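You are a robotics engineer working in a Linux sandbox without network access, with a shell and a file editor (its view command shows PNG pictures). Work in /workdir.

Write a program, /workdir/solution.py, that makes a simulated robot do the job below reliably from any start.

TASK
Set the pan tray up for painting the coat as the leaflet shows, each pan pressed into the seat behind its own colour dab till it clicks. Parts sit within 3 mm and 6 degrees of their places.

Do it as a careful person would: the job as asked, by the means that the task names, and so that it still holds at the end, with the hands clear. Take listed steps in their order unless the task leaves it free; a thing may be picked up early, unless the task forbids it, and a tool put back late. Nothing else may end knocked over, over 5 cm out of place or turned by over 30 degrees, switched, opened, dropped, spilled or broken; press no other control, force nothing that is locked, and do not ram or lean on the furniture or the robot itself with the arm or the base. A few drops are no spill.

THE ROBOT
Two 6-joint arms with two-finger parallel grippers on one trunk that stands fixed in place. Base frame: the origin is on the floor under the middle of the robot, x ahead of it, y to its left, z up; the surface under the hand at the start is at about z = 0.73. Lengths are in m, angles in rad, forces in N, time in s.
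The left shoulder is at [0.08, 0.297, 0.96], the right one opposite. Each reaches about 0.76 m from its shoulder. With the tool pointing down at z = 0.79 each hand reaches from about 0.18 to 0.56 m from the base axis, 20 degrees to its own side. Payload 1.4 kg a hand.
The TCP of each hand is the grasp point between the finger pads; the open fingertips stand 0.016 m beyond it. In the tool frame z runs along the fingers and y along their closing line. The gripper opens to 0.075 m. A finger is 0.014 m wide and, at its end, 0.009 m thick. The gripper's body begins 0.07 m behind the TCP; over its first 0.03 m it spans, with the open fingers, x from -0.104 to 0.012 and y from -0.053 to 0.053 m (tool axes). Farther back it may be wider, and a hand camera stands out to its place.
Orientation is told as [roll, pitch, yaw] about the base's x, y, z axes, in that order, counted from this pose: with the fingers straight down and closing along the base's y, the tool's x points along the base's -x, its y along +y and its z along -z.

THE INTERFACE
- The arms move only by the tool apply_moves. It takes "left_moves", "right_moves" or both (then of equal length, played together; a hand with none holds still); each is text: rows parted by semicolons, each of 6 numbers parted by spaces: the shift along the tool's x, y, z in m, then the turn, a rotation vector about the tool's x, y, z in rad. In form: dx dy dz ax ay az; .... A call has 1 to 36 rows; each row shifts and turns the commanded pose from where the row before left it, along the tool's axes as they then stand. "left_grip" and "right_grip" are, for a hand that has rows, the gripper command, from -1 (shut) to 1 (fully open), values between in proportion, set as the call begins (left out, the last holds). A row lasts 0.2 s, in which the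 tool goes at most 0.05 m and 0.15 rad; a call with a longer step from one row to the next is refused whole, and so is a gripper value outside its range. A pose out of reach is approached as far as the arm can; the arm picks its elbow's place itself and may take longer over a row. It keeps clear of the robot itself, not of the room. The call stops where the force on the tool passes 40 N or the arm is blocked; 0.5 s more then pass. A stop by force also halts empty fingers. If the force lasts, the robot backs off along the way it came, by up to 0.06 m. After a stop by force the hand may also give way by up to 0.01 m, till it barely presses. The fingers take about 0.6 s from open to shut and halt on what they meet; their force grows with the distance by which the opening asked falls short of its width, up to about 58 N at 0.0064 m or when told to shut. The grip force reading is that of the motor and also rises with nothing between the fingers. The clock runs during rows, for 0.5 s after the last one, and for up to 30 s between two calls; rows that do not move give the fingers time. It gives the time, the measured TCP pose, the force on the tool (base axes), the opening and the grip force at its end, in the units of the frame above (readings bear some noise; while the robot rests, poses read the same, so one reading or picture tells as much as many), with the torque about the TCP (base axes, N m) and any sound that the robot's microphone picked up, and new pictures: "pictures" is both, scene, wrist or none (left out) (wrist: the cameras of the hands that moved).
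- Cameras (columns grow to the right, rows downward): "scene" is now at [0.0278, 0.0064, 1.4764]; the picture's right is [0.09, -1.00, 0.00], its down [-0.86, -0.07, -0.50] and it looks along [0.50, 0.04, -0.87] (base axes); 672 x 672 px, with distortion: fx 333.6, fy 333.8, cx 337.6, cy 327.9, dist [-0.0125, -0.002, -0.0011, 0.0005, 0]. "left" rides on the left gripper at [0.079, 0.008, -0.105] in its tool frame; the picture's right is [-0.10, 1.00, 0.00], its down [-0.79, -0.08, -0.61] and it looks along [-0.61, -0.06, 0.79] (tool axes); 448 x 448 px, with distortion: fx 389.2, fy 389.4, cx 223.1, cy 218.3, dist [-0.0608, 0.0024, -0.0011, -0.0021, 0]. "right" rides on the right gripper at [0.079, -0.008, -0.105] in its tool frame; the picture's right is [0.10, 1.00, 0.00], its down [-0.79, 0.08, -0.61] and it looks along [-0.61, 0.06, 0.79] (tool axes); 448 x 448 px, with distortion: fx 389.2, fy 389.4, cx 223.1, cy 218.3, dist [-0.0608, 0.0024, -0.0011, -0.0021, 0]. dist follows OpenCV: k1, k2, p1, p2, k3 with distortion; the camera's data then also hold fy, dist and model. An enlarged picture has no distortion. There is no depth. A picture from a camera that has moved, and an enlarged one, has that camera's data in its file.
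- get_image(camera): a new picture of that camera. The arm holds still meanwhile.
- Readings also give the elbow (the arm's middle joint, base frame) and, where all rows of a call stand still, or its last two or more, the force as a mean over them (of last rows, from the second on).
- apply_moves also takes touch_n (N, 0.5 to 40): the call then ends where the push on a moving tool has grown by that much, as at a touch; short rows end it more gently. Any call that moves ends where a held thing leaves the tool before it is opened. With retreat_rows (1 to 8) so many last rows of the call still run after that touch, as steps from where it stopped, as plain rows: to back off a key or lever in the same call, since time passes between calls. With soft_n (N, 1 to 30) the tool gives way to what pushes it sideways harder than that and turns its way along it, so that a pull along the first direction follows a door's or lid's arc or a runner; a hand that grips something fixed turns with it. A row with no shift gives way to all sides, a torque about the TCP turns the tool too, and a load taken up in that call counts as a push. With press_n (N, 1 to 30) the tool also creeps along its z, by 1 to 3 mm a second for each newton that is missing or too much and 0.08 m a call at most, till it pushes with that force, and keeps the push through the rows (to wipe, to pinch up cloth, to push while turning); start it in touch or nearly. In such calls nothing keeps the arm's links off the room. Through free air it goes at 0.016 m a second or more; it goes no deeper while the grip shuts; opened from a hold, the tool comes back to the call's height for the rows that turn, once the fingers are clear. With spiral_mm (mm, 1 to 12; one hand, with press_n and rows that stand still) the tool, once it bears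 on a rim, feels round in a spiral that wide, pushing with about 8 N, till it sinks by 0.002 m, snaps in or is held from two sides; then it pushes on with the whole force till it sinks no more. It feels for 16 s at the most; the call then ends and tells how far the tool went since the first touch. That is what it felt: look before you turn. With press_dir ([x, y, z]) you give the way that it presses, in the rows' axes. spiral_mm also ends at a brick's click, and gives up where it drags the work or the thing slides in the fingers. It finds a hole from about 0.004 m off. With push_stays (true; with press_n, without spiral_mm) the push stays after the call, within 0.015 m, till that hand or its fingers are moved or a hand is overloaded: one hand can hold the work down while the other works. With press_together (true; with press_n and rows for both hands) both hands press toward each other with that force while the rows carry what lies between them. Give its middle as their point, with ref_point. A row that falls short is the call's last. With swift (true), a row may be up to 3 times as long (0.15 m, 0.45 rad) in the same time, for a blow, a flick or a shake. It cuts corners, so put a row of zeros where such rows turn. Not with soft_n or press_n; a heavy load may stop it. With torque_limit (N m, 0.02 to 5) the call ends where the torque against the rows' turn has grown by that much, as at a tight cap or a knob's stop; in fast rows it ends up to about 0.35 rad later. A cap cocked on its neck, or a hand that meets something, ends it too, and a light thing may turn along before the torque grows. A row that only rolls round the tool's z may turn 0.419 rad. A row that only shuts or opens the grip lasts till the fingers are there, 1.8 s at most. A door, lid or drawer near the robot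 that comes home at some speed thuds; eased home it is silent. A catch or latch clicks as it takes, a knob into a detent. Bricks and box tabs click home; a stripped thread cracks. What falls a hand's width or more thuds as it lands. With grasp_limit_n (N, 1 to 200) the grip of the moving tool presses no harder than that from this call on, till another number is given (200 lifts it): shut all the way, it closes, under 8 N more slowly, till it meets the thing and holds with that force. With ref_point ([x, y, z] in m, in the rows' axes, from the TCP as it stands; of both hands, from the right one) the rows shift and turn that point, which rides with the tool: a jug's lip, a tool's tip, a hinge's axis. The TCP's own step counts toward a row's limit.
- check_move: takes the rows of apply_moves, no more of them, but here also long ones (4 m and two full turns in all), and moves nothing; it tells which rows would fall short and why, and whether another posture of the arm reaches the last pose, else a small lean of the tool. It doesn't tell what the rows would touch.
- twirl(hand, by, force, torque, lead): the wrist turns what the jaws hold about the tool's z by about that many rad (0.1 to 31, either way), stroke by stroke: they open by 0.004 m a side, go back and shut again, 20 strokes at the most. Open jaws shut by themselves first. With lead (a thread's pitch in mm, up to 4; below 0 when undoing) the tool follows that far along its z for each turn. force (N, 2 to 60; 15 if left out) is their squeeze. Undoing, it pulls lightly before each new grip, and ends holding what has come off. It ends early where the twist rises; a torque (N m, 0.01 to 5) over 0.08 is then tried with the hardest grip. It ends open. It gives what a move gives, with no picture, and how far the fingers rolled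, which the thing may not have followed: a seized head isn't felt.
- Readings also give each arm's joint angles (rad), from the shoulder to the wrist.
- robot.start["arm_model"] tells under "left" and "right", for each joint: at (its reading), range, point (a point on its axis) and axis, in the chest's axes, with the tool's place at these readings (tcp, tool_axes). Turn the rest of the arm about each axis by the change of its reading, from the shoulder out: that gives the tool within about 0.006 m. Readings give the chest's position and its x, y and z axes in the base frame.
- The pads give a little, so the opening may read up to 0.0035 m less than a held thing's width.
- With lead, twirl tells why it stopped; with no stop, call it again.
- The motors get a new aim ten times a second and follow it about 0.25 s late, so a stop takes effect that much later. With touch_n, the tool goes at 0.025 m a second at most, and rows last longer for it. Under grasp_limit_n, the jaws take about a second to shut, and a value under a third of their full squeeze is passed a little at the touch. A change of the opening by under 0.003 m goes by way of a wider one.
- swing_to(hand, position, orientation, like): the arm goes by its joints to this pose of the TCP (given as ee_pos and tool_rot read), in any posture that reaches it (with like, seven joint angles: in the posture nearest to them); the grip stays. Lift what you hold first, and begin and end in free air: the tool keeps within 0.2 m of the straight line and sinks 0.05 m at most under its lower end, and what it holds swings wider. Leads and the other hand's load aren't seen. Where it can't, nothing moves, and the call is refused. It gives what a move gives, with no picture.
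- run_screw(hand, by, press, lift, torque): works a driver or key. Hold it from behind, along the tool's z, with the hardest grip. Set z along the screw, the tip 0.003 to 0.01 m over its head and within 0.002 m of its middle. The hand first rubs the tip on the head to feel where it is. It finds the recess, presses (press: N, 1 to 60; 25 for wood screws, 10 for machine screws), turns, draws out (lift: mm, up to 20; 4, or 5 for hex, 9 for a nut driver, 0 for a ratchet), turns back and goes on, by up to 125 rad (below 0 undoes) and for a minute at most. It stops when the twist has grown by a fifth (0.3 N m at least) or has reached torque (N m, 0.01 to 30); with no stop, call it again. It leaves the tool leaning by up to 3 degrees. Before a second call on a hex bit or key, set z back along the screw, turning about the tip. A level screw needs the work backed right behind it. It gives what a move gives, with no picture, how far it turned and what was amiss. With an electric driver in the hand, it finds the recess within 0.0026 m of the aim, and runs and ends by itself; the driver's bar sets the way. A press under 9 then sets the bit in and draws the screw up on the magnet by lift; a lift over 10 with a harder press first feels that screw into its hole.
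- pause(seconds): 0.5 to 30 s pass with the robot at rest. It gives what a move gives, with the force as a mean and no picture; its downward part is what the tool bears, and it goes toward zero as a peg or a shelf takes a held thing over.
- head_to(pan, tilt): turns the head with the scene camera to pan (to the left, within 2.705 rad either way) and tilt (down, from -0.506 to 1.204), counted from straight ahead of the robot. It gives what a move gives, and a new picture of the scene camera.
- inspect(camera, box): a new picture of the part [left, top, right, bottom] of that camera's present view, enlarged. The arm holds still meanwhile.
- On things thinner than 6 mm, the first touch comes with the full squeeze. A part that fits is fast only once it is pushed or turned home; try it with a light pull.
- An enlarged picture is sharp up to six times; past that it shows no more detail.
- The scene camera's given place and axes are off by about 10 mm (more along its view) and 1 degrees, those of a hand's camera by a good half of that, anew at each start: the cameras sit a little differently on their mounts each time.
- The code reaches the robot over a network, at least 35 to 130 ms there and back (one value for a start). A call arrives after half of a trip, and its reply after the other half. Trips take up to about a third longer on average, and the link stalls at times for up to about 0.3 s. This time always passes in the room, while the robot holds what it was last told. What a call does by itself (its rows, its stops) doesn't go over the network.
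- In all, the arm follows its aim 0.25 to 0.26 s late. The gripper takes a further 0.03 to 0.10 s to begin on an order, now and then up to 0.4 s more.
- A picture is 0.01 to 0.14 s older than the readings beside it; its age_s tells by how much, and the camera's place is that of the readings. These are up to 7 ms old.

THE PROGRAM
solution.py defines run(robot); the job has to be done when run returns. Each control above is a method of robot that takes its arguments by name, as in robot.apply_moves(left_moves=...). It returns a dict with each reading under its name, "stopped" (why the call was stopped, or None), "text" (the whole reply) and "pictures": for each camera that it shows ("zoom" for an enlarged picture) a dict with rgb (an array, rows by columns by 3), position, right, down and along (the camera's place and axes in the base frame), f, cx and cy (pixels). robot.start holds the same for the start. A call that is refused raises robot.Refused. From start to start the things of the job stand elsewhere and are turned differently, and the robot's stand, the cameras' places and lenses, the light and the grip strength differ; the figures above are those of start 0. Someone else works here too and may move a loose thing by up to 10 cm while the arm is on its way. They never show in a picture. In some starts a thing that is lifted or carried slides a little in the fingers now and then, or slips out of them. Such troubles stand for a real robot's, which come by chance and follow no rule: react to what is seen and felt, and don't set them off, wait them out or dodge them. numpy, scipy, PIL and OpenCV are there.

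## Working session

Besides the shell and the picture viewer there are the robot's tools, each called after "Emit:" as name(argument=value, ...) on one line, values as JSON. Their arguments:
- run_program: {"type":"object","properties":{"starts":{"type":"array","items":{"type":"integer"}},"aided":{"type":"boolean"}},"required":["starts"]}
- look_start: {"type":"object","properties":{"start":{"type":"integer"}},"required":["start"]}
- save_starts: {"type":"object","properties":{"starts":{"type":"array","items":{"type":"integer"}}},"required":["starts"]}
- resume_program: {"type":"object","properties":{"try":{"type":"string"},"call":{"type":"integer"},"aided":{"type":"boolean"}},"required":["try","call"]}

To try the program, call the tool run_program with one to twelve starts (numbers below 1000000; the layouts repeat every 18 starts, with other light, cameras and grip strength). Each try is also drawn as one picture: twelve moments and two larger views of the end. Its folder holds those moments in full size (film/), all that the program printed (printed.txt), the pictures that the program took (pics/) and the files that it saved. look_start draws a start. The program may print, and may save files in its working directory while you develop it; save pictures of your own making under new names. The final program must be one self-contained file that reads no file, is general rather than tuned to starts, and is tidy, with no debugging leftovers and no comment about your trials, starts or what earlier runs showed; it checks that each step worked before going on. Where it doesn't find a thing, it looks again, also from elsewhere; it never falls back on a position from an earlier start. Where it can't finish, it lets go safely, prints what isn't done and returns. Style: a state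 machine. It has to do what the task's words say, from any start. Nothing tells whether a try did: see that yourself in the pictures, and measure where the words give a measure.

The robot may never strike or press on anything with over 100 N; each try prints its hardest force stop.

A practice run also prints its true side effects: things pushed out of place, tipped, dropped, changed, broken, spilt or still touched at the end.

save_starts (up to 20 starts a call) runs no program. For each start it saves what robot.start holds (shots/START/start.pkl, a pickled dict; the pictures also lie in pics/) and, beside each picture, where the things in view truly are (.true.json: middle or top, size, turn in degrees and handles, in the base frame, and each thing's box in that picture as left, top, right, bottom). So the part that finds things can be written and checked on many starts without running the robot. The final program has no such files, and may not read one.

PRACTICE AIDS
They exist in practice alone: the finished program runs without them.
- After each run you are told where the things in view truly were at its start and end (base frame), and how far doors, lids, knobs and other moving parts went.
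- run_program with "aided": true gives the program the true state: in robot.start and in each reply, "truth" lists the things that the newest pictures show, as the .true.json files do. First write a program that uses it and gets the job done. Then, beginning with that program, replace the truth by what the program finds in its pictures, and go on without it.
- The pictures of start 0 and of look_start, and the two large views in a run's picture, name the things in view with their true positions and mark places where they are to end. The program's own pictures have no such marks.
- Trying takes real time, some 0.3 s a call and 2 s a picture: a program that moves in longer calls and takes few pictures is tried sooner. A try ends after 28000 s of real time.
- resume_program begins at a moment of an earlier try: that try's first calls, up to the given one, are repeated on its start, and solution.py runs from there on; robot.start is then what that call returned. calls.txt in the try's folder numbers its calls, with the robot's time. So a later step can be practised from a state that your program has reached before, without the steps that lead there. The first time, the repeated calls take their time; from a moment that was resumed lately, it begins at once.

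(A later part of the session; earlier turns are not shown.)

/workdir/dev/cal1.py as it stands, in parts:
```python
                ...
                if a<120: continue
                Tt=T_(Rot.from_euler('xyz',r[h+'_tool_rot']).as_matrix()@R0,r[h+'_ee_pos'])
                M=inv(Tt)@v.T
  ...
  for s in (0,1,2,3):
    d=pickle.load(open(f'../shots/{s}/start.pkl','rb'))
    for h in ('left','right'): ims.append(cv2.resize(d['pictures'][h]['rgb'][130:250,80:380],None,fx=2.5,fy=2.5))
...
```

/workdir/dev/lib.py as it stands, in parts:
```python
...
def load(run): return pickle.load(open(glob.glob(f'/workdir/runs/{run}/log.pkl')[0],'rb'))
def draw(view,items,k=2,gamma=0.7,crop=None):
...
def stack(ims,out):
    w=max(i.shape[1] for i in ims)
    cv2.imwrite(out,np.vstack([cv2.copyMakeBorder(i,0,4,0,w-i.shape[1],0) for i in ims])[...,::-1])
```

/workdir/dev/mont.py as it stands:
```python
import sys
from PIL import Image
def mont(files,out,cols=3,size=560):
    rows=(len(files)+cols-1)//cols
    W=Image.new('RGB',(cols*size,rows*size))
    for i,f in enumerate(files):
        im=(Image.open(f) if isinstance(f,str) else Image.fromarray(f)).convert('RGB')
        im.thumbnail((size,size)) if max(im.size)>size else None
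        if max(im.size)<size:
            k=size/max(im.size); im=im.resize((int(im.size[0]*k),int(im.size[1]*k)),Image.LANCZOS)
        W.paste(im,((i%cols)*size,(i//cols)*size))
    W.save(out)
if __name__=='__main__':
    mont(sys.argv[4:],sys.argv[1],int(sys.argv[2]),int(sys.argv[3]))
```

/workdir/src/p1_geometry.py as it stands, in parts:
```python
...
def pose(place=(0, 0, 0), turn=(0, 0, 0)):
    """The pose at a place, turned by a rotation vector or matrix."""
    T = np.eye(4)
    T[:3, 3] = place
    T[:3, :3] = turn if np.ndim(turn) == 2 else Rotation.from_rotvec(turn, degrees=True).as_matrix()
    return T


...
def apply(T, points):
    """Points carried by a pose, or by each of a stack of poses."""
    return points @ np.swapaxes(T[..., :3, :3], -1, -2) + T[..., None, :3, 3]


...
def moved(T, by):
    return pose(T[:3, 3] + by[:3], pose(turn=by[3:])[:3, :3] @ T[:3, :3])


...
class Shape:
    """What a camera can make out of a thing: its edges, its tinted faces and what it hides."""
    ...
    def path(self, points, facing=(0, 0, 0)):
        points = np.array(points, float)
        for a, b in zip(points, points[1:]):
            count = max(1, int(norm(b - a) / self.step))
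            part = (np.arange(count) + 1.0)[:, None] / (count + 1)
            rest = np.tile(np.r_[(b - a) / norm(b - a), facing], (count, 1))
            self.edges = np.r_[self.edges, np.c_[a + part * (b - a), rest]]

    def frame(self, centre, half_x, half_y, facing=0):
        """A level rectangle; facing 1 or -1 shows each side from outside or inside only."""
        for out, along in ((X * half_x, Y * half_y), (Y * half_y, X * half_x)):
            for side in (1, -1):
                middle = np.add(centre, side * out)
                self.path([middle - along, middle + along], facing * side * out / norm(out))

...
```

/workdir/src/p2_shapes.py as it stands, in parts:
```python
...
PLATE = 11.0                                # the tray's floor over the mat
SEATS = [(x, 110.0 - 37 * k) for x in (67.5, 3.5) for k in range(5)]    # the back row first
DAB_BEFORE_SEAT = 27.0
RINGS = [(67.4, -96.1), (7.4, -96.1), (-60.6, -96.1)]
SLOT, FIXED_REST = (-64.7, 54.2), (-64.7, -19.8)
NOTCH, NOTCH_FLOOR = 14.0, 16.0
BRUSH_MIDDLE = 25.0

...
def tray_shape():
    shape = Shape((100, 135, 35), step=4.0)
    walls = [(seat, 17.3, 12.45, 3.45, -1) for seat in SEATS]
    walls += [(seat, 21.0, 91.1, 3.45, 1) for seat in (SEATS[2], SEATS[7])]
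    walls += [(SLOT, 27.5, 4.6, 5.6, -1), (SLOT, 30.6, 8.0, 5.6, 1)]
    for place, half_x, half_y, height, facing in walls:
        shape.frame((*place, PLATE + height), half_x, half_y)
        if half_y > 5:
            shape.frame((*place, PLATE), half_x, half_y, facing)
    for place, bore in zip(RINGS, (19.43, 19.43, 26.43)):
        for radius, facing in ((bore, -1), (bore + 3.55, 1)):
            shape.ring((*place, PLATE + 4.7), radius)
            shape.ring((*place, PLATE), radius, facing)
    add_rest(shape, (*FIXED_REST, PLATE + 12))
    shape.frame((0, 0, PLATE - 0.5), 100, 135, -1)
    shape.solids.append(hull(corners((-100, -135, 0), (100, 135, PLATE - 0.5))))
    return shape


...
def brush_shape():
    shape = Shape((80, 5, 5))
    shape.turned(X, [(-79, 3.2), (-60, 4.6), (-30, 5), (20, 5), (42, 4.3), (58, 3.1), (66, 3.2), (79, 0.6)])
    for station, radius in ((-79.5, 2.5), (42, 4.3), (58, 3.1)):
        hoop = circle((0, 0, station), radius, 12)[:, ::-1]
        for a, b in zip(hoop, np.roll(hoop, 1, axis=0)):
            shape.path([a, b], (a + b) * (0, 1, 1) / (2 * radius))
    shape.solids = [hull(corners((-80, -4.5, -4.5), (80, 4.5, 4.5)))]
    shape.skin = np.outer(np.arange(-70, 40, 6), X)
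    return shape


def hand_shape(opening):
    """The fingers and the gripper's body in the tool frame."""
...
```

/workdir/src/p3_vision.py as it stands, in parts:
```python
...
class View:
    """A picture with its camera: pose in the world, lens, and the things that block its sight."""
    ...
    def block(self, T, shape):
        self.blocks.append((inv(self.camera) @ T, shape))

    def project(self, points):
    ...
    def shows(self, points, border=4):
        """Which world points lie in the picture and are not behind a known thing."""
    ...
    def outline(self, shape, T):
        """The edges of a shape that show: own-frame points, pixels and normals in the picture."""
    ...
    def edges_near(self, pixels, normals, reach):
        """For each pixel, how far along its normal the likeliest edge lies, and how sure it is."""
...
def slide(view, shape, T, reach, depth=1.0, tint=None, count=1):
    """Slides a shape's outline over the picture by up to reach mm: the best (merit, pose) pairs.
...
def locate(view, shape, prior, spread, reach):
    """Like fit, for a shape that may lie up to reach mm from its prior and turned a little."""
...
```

View /tmp/a.png

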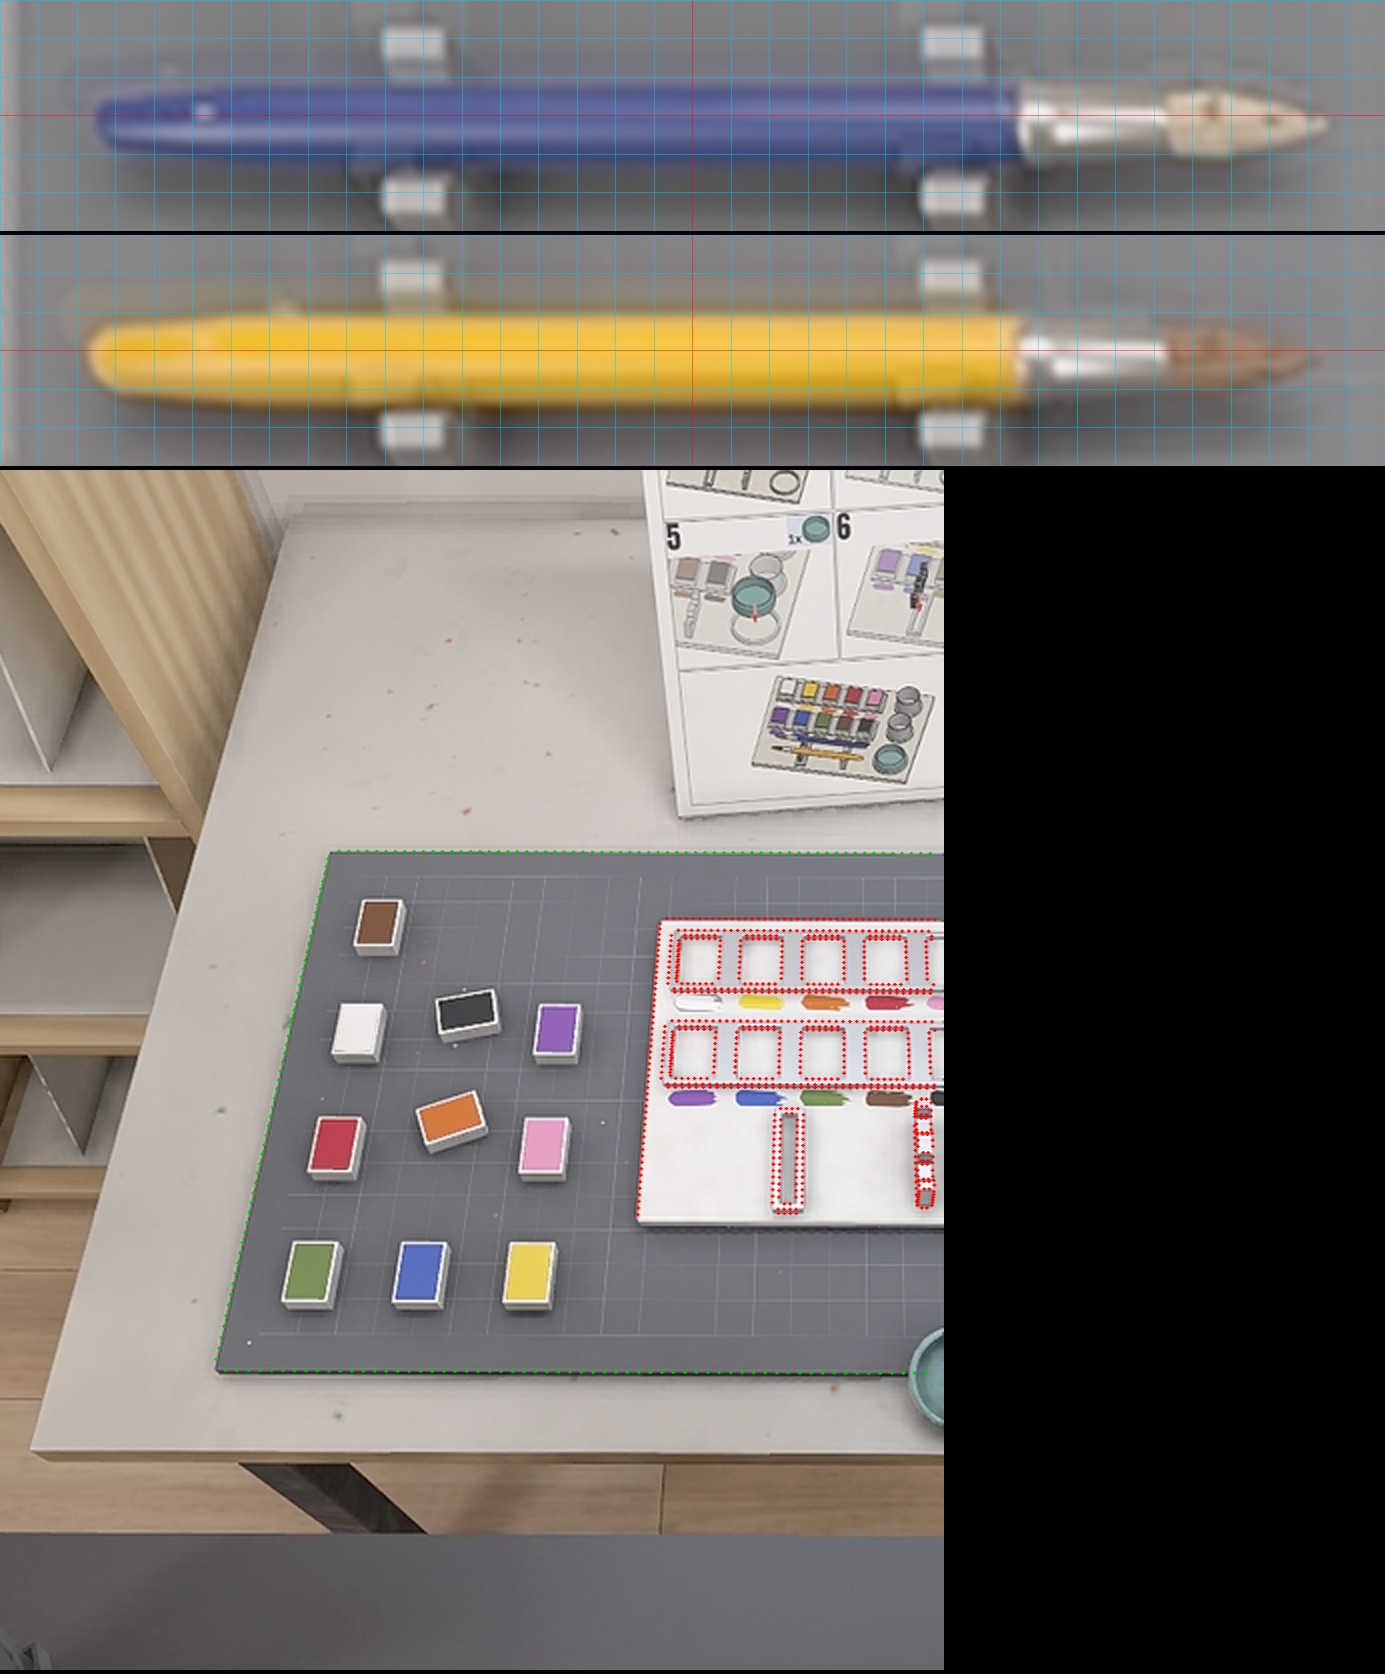

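```bash
cd /workdir/dev; cat > c5.py <<'E'
from lib import *
from scipy.optimize import least_squares
l6=load('006_start0');l3=load('003_start0');TR=pose((450,30,738))
O={(o[0],o[1]):o for o in pickle.load(open('cal1.pkl','rb'))}
tr={t['name']:t for t in json.load(open('truth2.json'))['0']}
def tpose(t): return pose(np.array(t['centre'])*1000,Z*(t['yaw']+90))
import copy
inner=copy.copy(TRAY);inner.edges=TRAY.edges[(abs(TRAY.edges[:,0])<99.9)&(abs(TRAY.edges[:,1])<134.9)]
R0=np.diag([-1.,1,-1])
views={}
for key in [('003',9),('003',13),('003',51),('003',53),('003',55),('003',57),('003',59),('003',61),('003',63),('003',66),('006',27),('006',29),('006',31),('006',35),('006',41),('006',21)]:
    o=O[key];log=l3 if key[0]=='003' else l6;r=log[key[1]][2];h=o[3]
    C=o[4].copy();C[:3,3]*=1000;C[2,3]+=3;M=o[6].copy();M[:3,3]*=1000;M[:3,3]+=(1.5,4,-2) if h=='left' else 0
    v=View(r['pictures'][h],C);v.block(C@inv(M),hand_shape(r[h+'_width']*1000))
    T,sup,sd=fit([v],inner,TR,(10,10,10,3,3,3));v.camera=TR@inv(T)@v.camera;views[key]=v
    s=f'{key} {sup:.2f} {sd} '
    for ax,sg in ((0,1),(0,-1),(1,1),(1,-1)):
        e=Shape();a=np.array([0,0,PLATE-.5]);a[ax]=sg*(100,135)[ax];b=np.zeros(3);b[1-ax]=(95,130)[1-ax];e.path([a-b,a+b])
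        spread=np.full(6,1e-3);spread[ax]=5
        F,sp,_=fit([v],e,TR,spread,reaches=(6,5,3,2))
        out=(v.camera[ax,3]-TR[ax,3])*sg>(100,135)[ax]
        s+=f" {'xy'[ax]}{sg:+d}:{(F[ax,3]-TR[ax,3])*sg:5.2f}{'*' if out else ' '}" if sp>.5 else ' '*12
    print(s)
    for n,t in tr.items():
        if n.endswith(' pan') and len(v.outline(PAN,tpose(t))[0])>90 and norm(v.camera[:3,3]-tpose(t)[:3,3])<300:
            F,sp,sd=locate(v,PAN,tpose(t),(4,4,4,1,1,3),6);print('      ',n,gap(tpose(t),F),round(sp,2),sd)
pickle.dump(views,open('views.pkl','wb')) if 0 else None
v=views['006',27];w=views['003',61]
mont([draw(v,[(TRAY,TR),(PAN,tpose(tr['violet pan']))]),draw(views['006',21],[(TRAY,TR)]),draw(w,[(TRAY,TR)]),draw(views['003',51],[(TRAY,TR)])],'/tmp/a.png',2,896)
E
python3 c5.py
```

```text
('003', 9) 0.93 [0.08 0.05 0.12 0.06 0.07 0.03]  x+1:-1.96              y+1: 0.99  y-1:-3.22 
('003', 13) 0.93 [0.08 0.05 0.12 0.06 0.07 0.03]  x+1:-1.97              y+1: 0.90  y-1:-3.22 
('003', 51) 0.95 [0.08 0.04 0.1  0.05 0.06 0.04]  x+1:-2.02  x-1:-0.17* y+1: 0.98             
('003', 53) 0.94 [0.09 0.05 0.11 0.06 0.07 0.05]  x+1:-1.97              y+1: 1.09             
('003', 55) 0.97 [0.14 0.14 0.18 0.08 0.1  0.09]  x+1:-2.02                                     
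('003', 57) 0.91 [0.06 0.08 0.14 0.07 0.08 0.04]  x+1:-1.67  x-1:-0.11              y-1:-3.26 
('003', 59) 0.93 [0.14 0.1  0.34 0.11 0.16 0.05]  x+1:-1.79  x-1: 0.37  y+1: 1.01             
       violet pan [-1.2   0.78  0.71  0.49 -0.13 -0.24] 0.9 [0.39 0.86 1.05 0.66 0.78 0.67]
('003', 61) 0.91 [0.08 0.05 0.15 0.08 0.11 0.03]  x+1:-1.75  x-1: 0.45  y+1: 0.91             
('003', 63) 0.94 [0.12 0.15 0.3  0.11 0.11 0.06]              x-1: 0.23              y-1:-2.99 
('003', 66) 0.94 [0.12 0.06 0.15 0.06 0.08 0.04]  x+1:-1.87  x-1: 1.47* y+1: 0.98  y-1:-2.91 
('006', 27) 0.92 [0.21 0.12 0.21 0.11 0.12 0.05]  x+1:-1.84  x-1:-0.01* y+1: 1.16             
       rose pink pan [-1.2   1.41 -0.61  0.37 -0.23  0.27] 0.87 [0.75 0.59 1.15 0.58 0.73 0.49]
       violet pan [-2.71  1.12  0.69  0.27 -0.08  0.08] 0.92 [0.71 0.32 0.64 0.4  0.44 0.43]
('006', 29) 0.88 [0.28 0.15 0.24 0.15 0.18 0.08]              x-1: 0.06* y+1: 1.13             
       violet pan [-2.56  1.23  0.41  0.35 -0.22  0.08] 0.93 [0.68 0.31 0.53 0.35 0.38 0.4 ]
('006', 31) 0.92 [0.25 0.1  0.15 0.06 0.08 0.06]  x+1:-1.83  x-1: 0.38* y+1: 1.30             
       violet pan [-2.93  1.4   0.23  0.39 -0.24  0.04] 0.94 [0.99 0.37 0.59 0.4  0.4  0.49]
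('006', 35) 0.88 [0.31 0.1  0.11 0.05 0.06 0.08]  x+1:-2.35  x-1: 1.00* y+1: 1.31             
       violet pan [-2.19  1.8  -0.5   0.36 -0.46  0.2 ] 0.83 [1.19 0.39 0.47 0.4  0.39 0.56]
('006', 41) 0.91 [0.13 0.06 0.11 0.09 0.07 0.04]  x+1:-1.19  x-1: 0.03*             y-1:-2.71 
('006', 21) 0.83 [0.09 0.27 0.16 0.07 0.08 0.05]              x-1: 0.39  y+1: 2.14             
```

View /tmp/a.png

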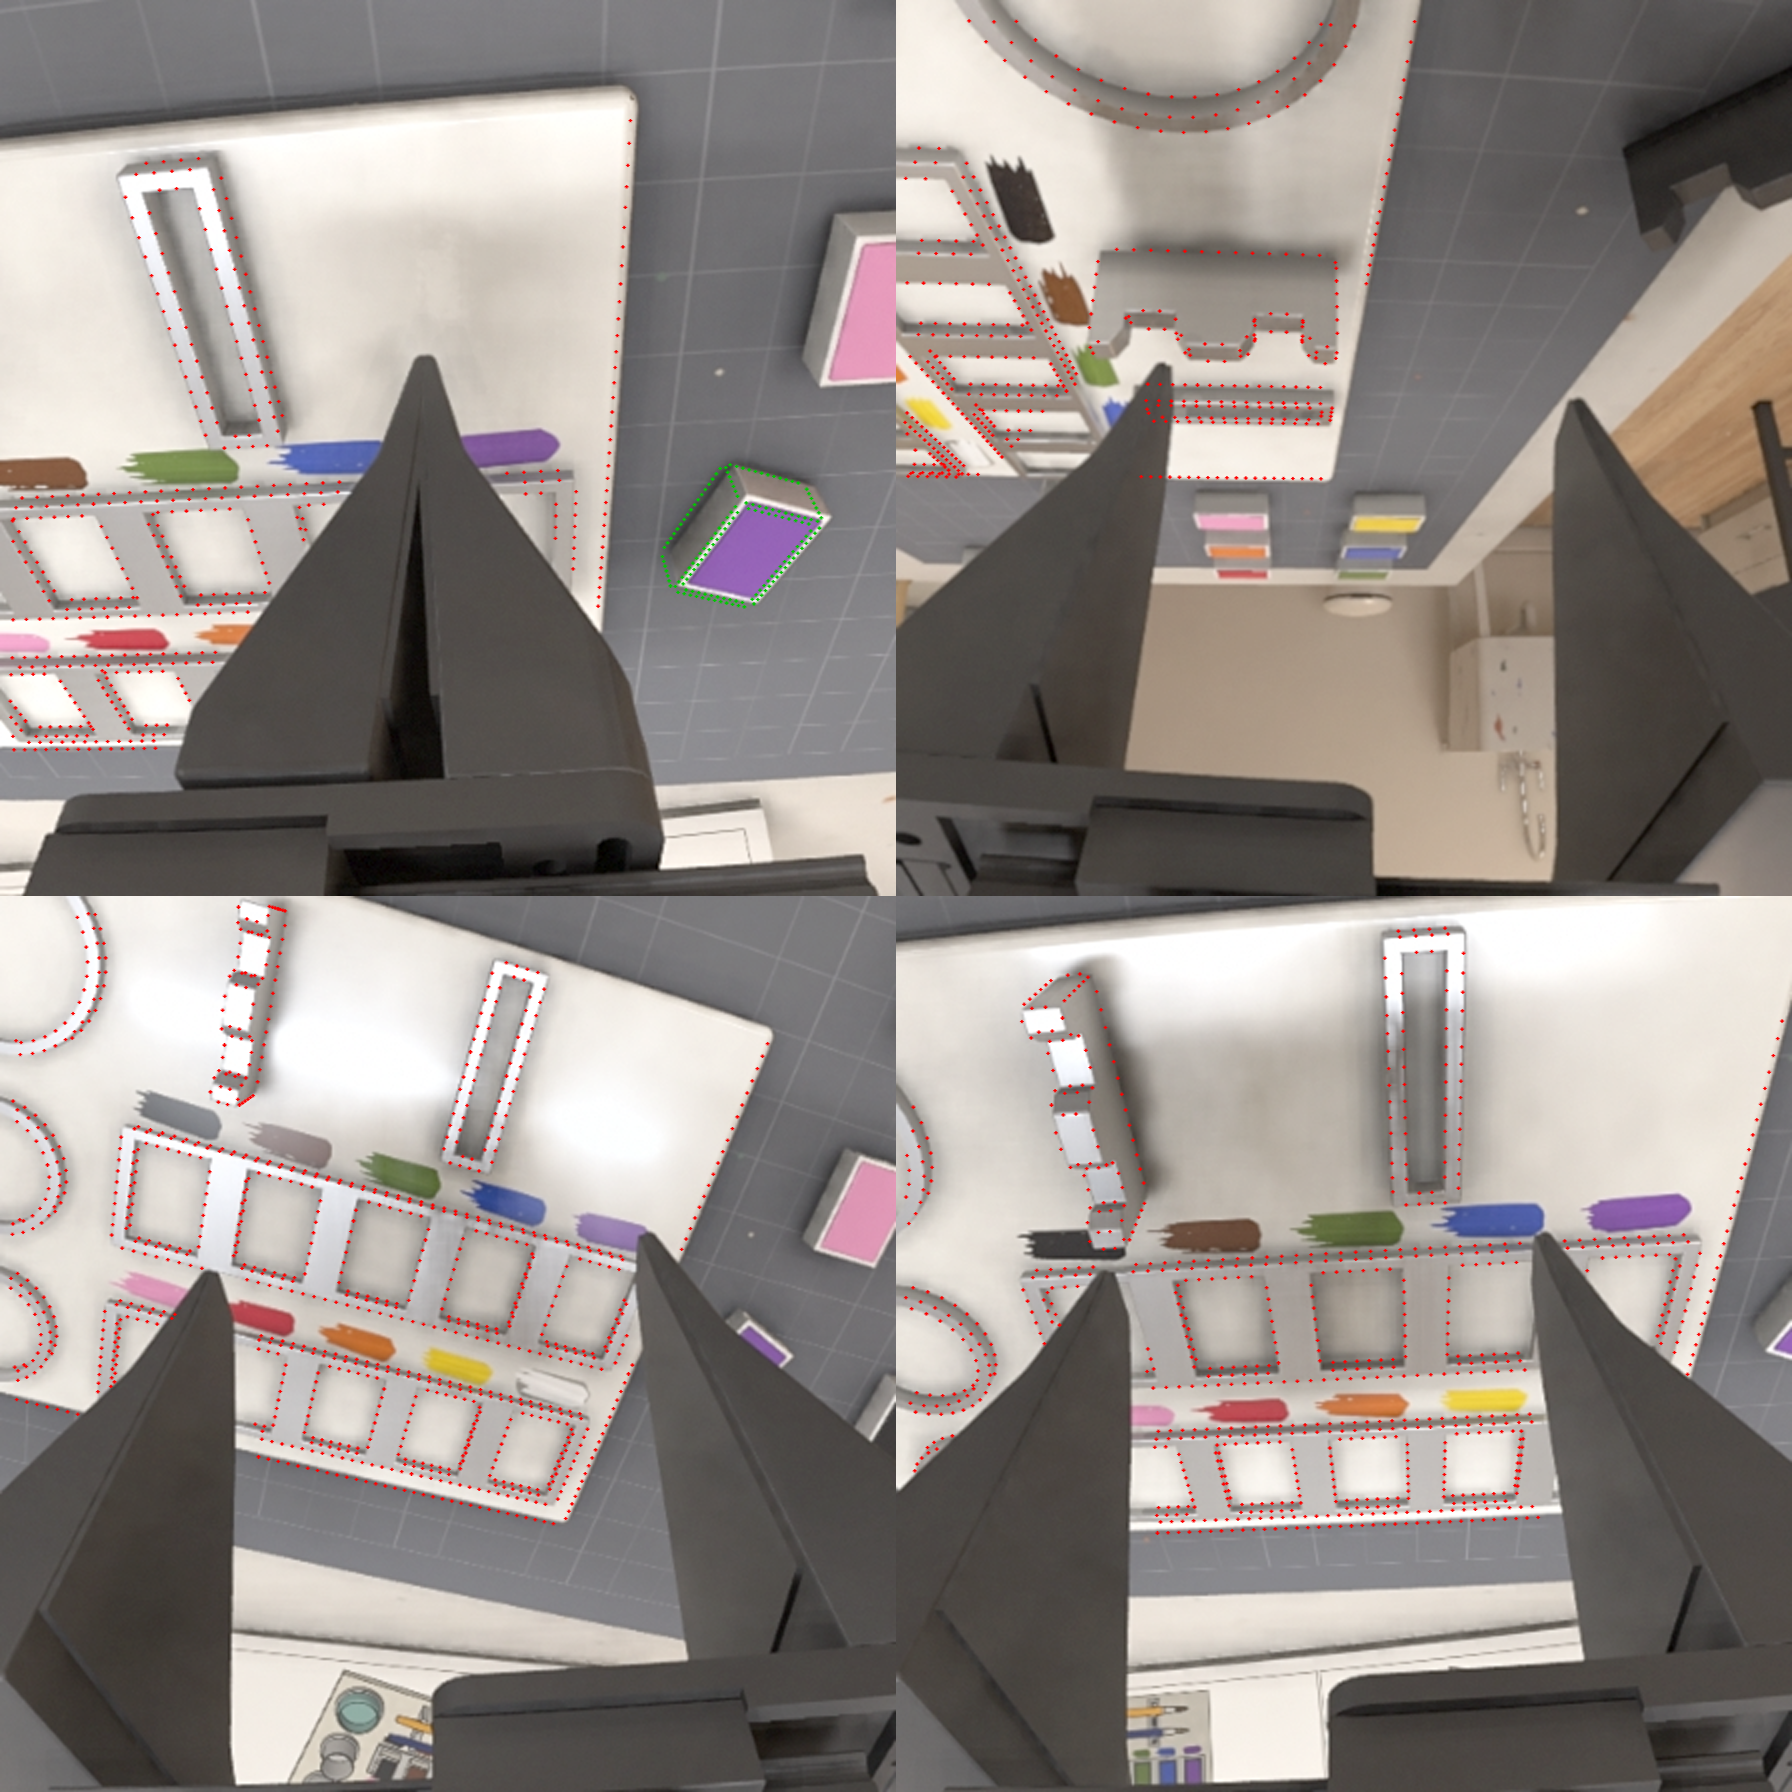

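```bash
cd /workdir/src; python3 - <<'E'
s=open('p2_shapes.py').read()
s=s.replace("[(x, 110.0 - 37 * k) for x in (67.5, 3.5)","[(x, 108.0 - 37 * k) for x in (68.0, 4.0)")
s=s.replace("[(67.4, -96.1), (7.4, -96.1), (-60.6, -96.1)]","[(67.9, -98.1), (7.9, -98.1), (-60.1, -98.1)]")
s=s.replace("(-64.7, 54.2), (-64.7, -19.8)","(-64.2, 52.1), (-64.2, -21.9)")
s=s.replace("shape.frame((0, 0, PLATE - 0.5), 100, 135, -1)","shape.frame((-0.5, 0, PLATE - 0.5), 99.1, 133.9, -1)")
s=s.replace("[(-79, 3.2), (-60, 4.6), (-30, 5), (20, 5), (42, 4.3), (58, 3.1), (66, 3.2), (79, 0.6)]","[(-78, 3.3), (-58, 5), (40, 5), (59, 3.7), (66, 4), (79, 0.8)]")
s=s.replace("((-79.5, 2.5), (42, 4.3), (58, 3.1))","((-79.5, 2), (40, 5), (59.5, 3.7))")
open('p2_shapes.py','w').write(s)
E
cd ../dev; cat > c6.py <<'E'
from lib import *
from scipy.optimize import least_squares
im=cv2.imread('../runs/003_start0/pics/008_zoom.png')[...,::-1]
# plate corners / ring centres picked roughly, refined by eye on the rectified picture
crop=cv2.resize(im[130:270,105:405],None,fx=4.5,fy=4.5,interpolation=cv2.INTER_CUBIC).copy()
for x in range(110,405,10): cv2.line(crop,(int((x-105+.5)*4.5),0),(int((x-105+.5)*4.5),25 if x%50 else 630),(255,0,0),1)
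stack([crop],'/tmp/a.png')
R0=np.diag([-1.,1,-1])
def tool(r,h): return pose(np.array(r[h+'_ee_pos'])*1000,Rotation.from_euler('xyz',r[h+'_tool_rot']).as_matrix()@R0)
def hand(opening,p):
    shape=Shape()
    for side in (1,-1):
        def spot(x,out,z): return x,side*(opening/2+out),z
        shape.path([spot(5.5,p[5],16),spot(5.5,p[0],16),spot(5.5,p[1],p[2]),spot(5.5,p[3],-50)])
        if opening>60: shape.path([spot(-5.5,p[5],16),spot(-44,p[4],-24)])
    return shape
l6=load('006_start0');l3=load('003_start0')
obs=[(0,'left',l3[i][2]) for i in (51,55,66)]+[(0,'left',l6[27][2]),(1,'right',l6[21][2]),(1,'right',l6[17][2])]
for s in range(1,9):
    r=pickle.load(open(f'../shots/{s}/start.pkl','rb'))
    obs+=[(2*s,'left',r),(2*s+1,'right',r)]
p=np.array([2.3,7.3,-13,22.4,1.5,0]);G=np.zeros((18,6));V=[]
for g,h,r in obs:
    v=View(r['pictures'][h]);M=inv(tool(r,h))@v.told;M[:3,3]=(79,8 if h=='left' else -8,-105);v.camera=M;V.append(v)
    T,sup,sd=locate(v,hand(r[h+'_width']*1000,p),pose(),(4,4,4,.5,.5,.5),10);G[g]=gap(pose(),T);print(g,h,G[g],round(sup,2),sd)
for reach in (3,2,1.5):
    D=[]
    for (g,h,r),v in zip(obs,V):
        sh=hand(r[h+'_width']*1000,p);T=moved(pose(),G[g]);P=sh.edges[:,:3];px=v.project(apply(T,P));al=v.project(apply(T,P+.1*sh.edges[:,3:6]))-px
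        n=al[:,::-1]*(-1,1)/norm(al,axis=1)[:,None];off,su=v.edges_near(px,n,reach);D.append((px+n*off[:,None],n,su*v.shows(apply(T,P))*(px[:,1]<370),len(P)))
    p0=p.copy();base=[hand(r[h+'_width']*1000,p0).edges[:,:3] for g,h,r in obs]
    dP=[[ (hand(r[h+'_width']*1000,p0+np.eye(6)[k]*1e-4).edges[:,:3]-b)/1e-4 for k in range(6)] for (g,h,r),b in zip(obs,base)]
    def res(x):
        o=[]
        for (g,h,r),v,d,b,dp in zip(obs,V,D,base,dP):
            P=b+np.tensordot(x[:6]-p0,dp,1)
            o.append(((d[0]-v.project(apply(moved(pose(),x[6+6*g:12+6*g]),P)))*d[1]).sum(1)*d[2])
        return np.concatenate(o+[(x[6:].reshape(-1,6)/(4,4,4,.6,.6,.6)).ravel()*.5])
    s=least_squares(res,np.r_[p,G.ravel()],loss='soft_l1',f_scale=.4);p=s.x[:6];G=s.x[6:].reshape(-1,6)
    print(p,np.median(abs(s.fun[s.fun!=0])))
print(G);print(G.mean(0),G.std(0))
mont([draw(V[i],[(hand(obs[i][2][obs[i][1]+'_width']*1000,p),moved(pose(),G[obs[i][0]]))]) for i in (1,3)],'/tmp/b.png',2,700)
E
python3 c6.py
```

```text
0 left [ 1.87 -2.81 -1.81  0.19 -0.59 -0.01] 0.88 [0.12 0.19 0.32 0.2  0.21 0.37]
0 left [ 1.85 -2.85 -1.76  0.15 -0.54 -0.03] 0.84 [0.12 0.21 0.33 0.2  0.22 0.39]
0 left [-4.12 -3.7   4.48  0.16 -0.8   0.  ] 0.93 [1.64 0.27 2.54 0.18 0.35 0.49]
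0 left [-4.29 -3.84  4.93  0.13 -0.87  0.01] 0.96 [1.51 0.24 2.38 0.16 0.34 0.49]
1 right [-5.66  5.76  1.62 -0.18 -0.56  0.12] 0.86 [0.14 0.18 0.35 0.18 0.23 0.36]
1 right [-5.57  5.79  1.67 -0.18 -0.58  0.06] 0.89 [0.14 0.19 0.34 0.17 0.21 0.38]
2 left [ 7.66  2.17  5.8   0.55  0.09 -0.36] 0.56 [0.18 0.24 0.38 0.27 0.28 0.39]
3 right [ 2.05  2.19 -1.31  0.06  0.25 -0.05] 0.52 [0.2  0.24 0.51 0.28 0.31 0.41]
4 left [-3.66  4.6   6.91  0.5  -0.65 -0.19] 0.86 [0.13 0.2  0.38 0.2  0.21 0.38]
5 right [ 1.07 -1.3   1.91 -0.57 -0.32  0.29] 0.9 [0.12 0.21 0.32 0.2  0.2  0.38]
6 left [-0.88  3.99 -2.23 -0.23 -0.69  0.16] 0.84 [0.12 0.19 0.3  0.19 0.22 0.36]
7 right [-2.81 -3.05  5.32 -0.04 -0.68  0.07] 0.86 [0.12 0.21 0.35 0.2  0.21 0.39]
8 left [-1.15 -2.07 -1.63  0.19 -0.58 -0.06] 0.85 [0.13 0.2  0.33 0.19 0.23 0.38]
9 right [-3.27  1.41 -4.45 -0.39 -0.65  0.09] 0.86 [0.13 0.2  0.32 0.18 0.23 0.39]
10 left [-1.05 -8.15  2.55  0.22 -0.73  0.04] 0.87 [0.15 0.2  0.34 0.2  0.26 0.39]
11 right [-3.23 -1.49  5.77 -0.34 -0.1   0.2 ] 0.9 [0.12 0.2  0.33 0.19 0.2  0.38]
12 left [-2.11  7.45  4.86 -0.52 -0.12  0.29] 0.58 [0.33 0.25 0.82 0.29 0.29 0.41]
13 right [-3.43  0.59  8.26  0.14 -0.26 -0.08] 0.9 [0.13 0.2  0.35 0.19 0.19 0.37]
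14 left [-1.58  2.16  1.51 -0.11 -0.75  0.06] 0.85 [0.12 0.2  0.33 0.2  0.22 0.39]
15 right [ 0.73  8.86 -5.46 -0.18 -0.11 -0.08] 0.9 [0.13 0.17 0.29 0.17 0.22 0.33]
16 left [ 3.77  4.63  5.27 -0.28 -0.05  0.13] 0.52 [0.27 0.26 0.71 0.36 0.34 0.4 ]
17 right [-5.86  2.47  5.15 -0.01 -0.69  0.03] 0.89 [0.14 0.19 0.36 0.17 0.2  0.36]
[  2.19   6.98 -11.    23.22   1.45  -0.78] 0.19350792430558297
[  2.28   6.95 -10.65  23.36   1.5   -0.87] 0.16356051156577467
[  2.29   6.96 -10.64  23.4    1.52  -0.87] 0.16353925107706294
[[-3.93 -3.75  3.05  0.13 -0.09  0.3 ]
 [-5.04  5.58 -1.26 -0.15 -0.29 -0.06]
 [ 8.74  1.99  3.98  0.3   2.   -0.74]
 [ 2.6   2.26 -3.89  0.39  0.99  0.3 ]
 [-3.17  4.98  4.22  0.91 -0.33  0.55]
 [ 1.59 -1.16 -0.75 -0.33  0.09  0.72]
 [-0.3   4.03 -5.27 -0.25 -0.49  0.16]
 [-2.3  -3.34  2.46 -0.29 -0.41 -0.43]
 [-0.72 -1.79 -4.25  0.29 -0.26  0.31]
 [-2.69  1.29 -7.41 -0.38 -0.42  0.05]
 [-0.66 -7.62 -0.47  0.36 -0.67  0.74]
 [-2.66 -1.48  2.99 -0.22  0.35  0.38]
 [-1.77  7.19  3.16 -0.3   0.21 -0.03]
 [-2.93  0.52  5.7   0.21  0.22 -0.08]
 [-0.98  2.22 -1.61 -0.14 -0.55  0.06]
 [ 1.1   8.27 -8.24 -0.45  0.22 -1.  ]
 [ 4.2   4.28  3.17 -0.47  0.28 -0.59]
 [-5.39  2.38  2.63 -0.04 -0.28 -0.07]]
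[-0.79  1.44 -0.1  -0.02  0.03  0.03] [3.39 3.98 4.12 0.36 0.62 0.47]
```

View /tmp/a.png

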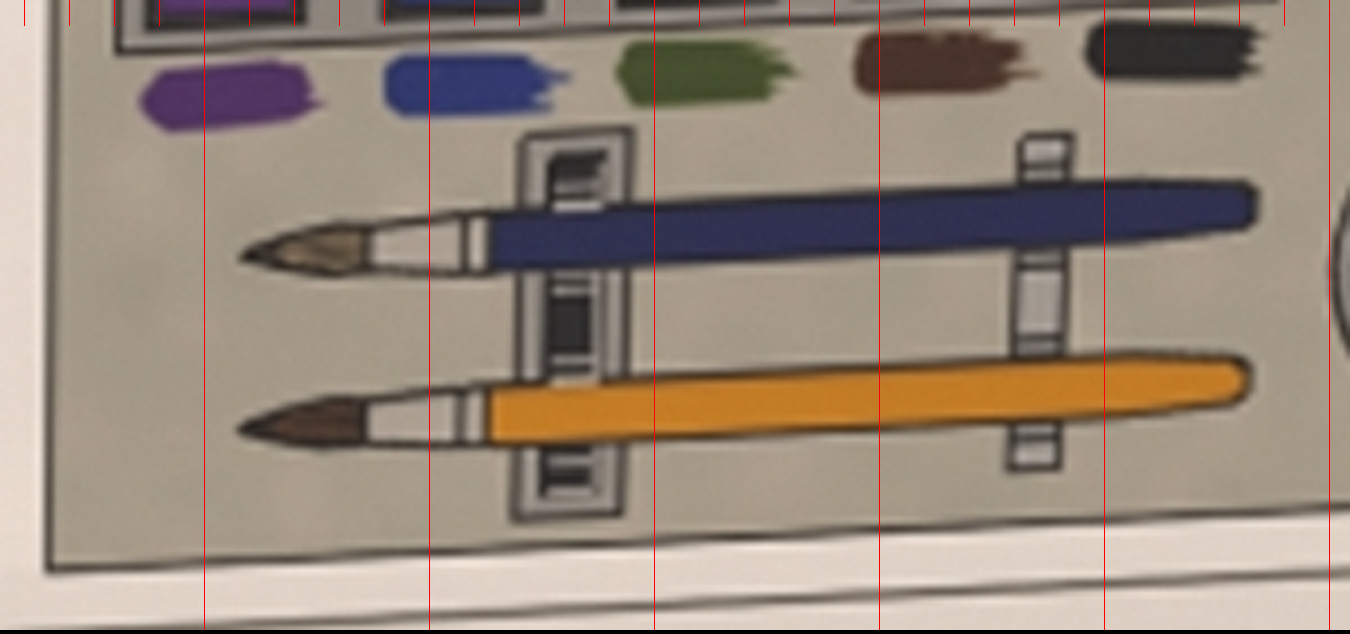

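View /tmp/b.png

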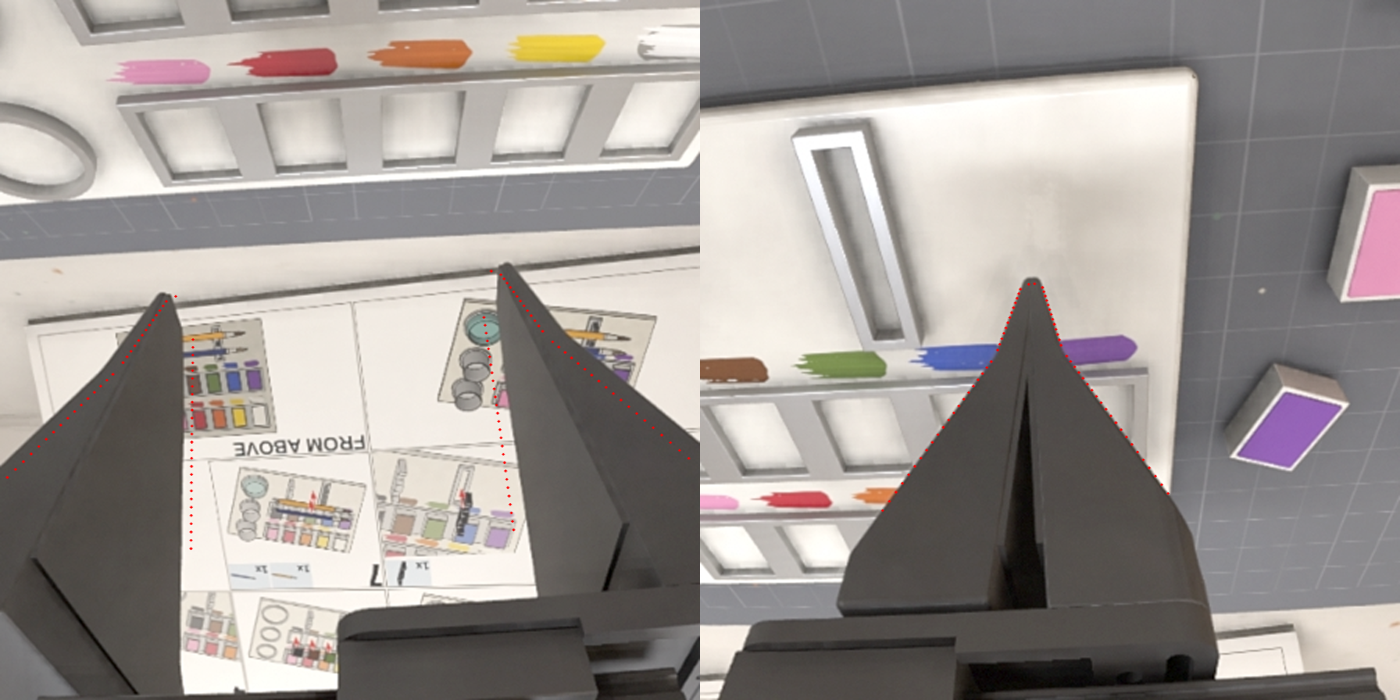

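```bash
cd /workdir/dev; sed -i 's/^BRUSH_MIDDLE = 25.0/BRUSH_MIDDLE = 24.1/' ../src/p2_shapes.py; python3 - <<'E'
s=open('c6.py').read()
s=s.replace("""    T,sup,sd=locate(v,hand(r[h+'_width']*1000,p),pose(),(4,4,4,.5,.5,.5),10);G[g]=gap(pose(),T);print(g,h,G[g],round(sup,2),sd)""",
"""    if G[g].any(): continue
    sh=hand(r[h+'_width']*1000,p)
    T,sup,sd=max((fit([v],sh,slide(v,sh,pose(M[:3,2]*d),18)[0][1],(5,5,5,.6,.6,.6),pose(),reaches=(8,6,4,3,2,1.5)) for d in (-10,-5,0,5,10)),key=lambda r:r[1]);G[g]=gap(pose(),T)""")
s=s.replace("range(1,9)","range(1,18)").replace("np.zeros((18,6))","np.zeros((36,6))").replace("for reach in (3,2,1.5)","for reach in (5,3,2,1.5)").replace("print(G);","print(G[:2]);")
open('c6.py','w').write(s)
E
time python3 c6.py
```

```text
[  1.64   6.23 -10.29  22.64   0.85  -1.43] 0.149464647389493
[  1.67   6.19 -10.26  22.58   0.95  -1.46] 0.13573003221553487
[  1.67   6.18 -10.25  22.57   0.94  -1.46] 0.1320897815466831
[  1.67   6.18 -10.25  22.57   0.95  -1.46] 0.13273370219982739
[[ 3.62 -2.58 -6.65  0.09 -0.48 -0.07]
 [-3.75  5.35 -3.17 -0.19 -0.52 -0.09]]
[ 2.81  0.83 -4.97  0.09 -0.31  0.09] [4.67 3.35 6.06 0.39 0.37 0.38]
real	1m47.102s
user	1m53.123s
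sys	0m1.951s
```

View /tmp/b.png

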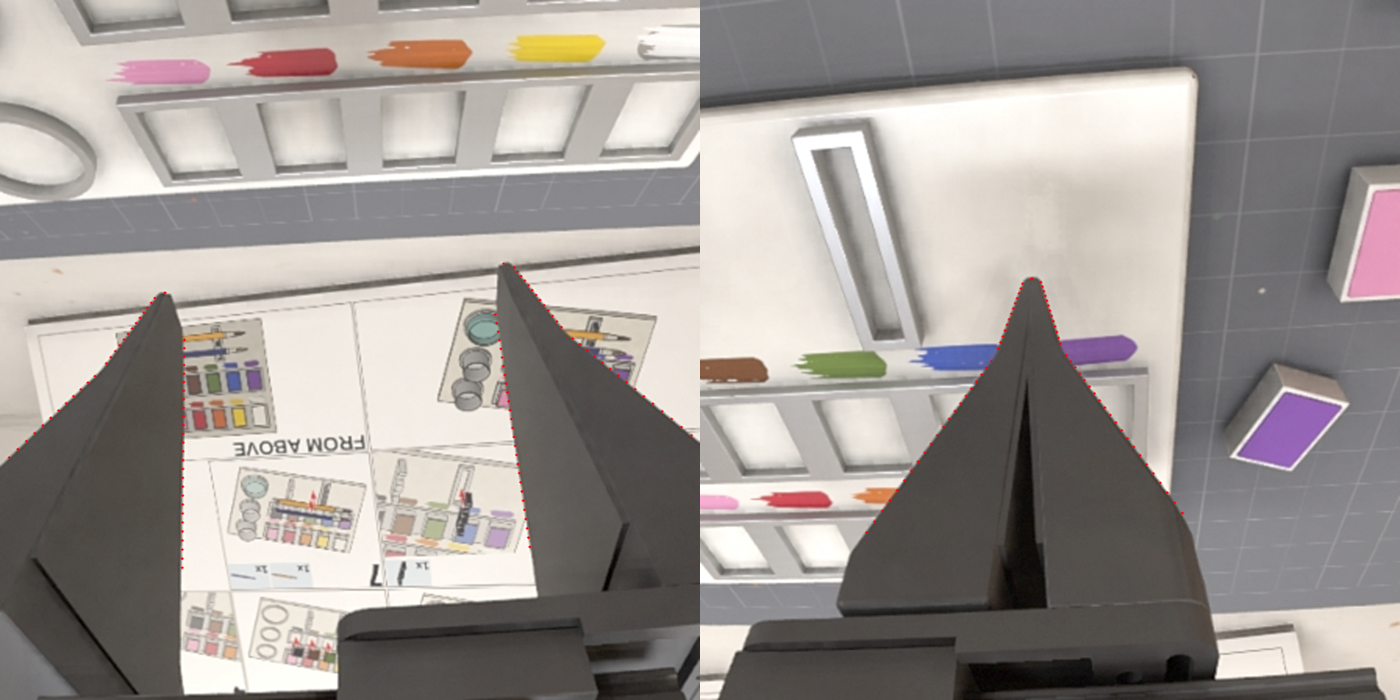

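```bash
cd /workdir/dev; python3 - <<'E'
s=open('c6.py').read()
s=s.replace("*.5])","*.5,(x[[6,8]]-(1.8,-2.0))*30])").replace("range(1,18)","range(1,8)").replace("np.zeros((36,6))","np.zeros((16,6))")
s=s.replace("shape.path([spot(5.5,p[5],16),spot(5.5,p[0],16)","shape.path([spot(5.5,p[0],16)")
open('c6.py','w').write(s)
E
time python3 c6.py
```

```text
[  1.23   6.31 -14.83  20.34   1.52  -0.57] 0.18711706821109403
[  1.15   6.34 -14.95  20.35   1.5   -0.55] 0.19346154893450662
[  1.15   6.36 -14.98  20.36   1.51  -0.55] 0.19442977162235464
[  1.16   6.35 -14.97  20.35   1.51  -0.55] 0.19173908508621446
[[ 3.07 -2.71 -2.    0.33 -1.47  0.07]
 [-4.25  5.23  1.64 -0.67 -1.13 -0.77]]
[ 0.53  0.88  1.11 -0.04 -1.05  0.06] [3.87 3.88 5.54 0.67 0.35 0.79]
real	0m28.879s
user	0m30.942s
sys	0m0.831s
```

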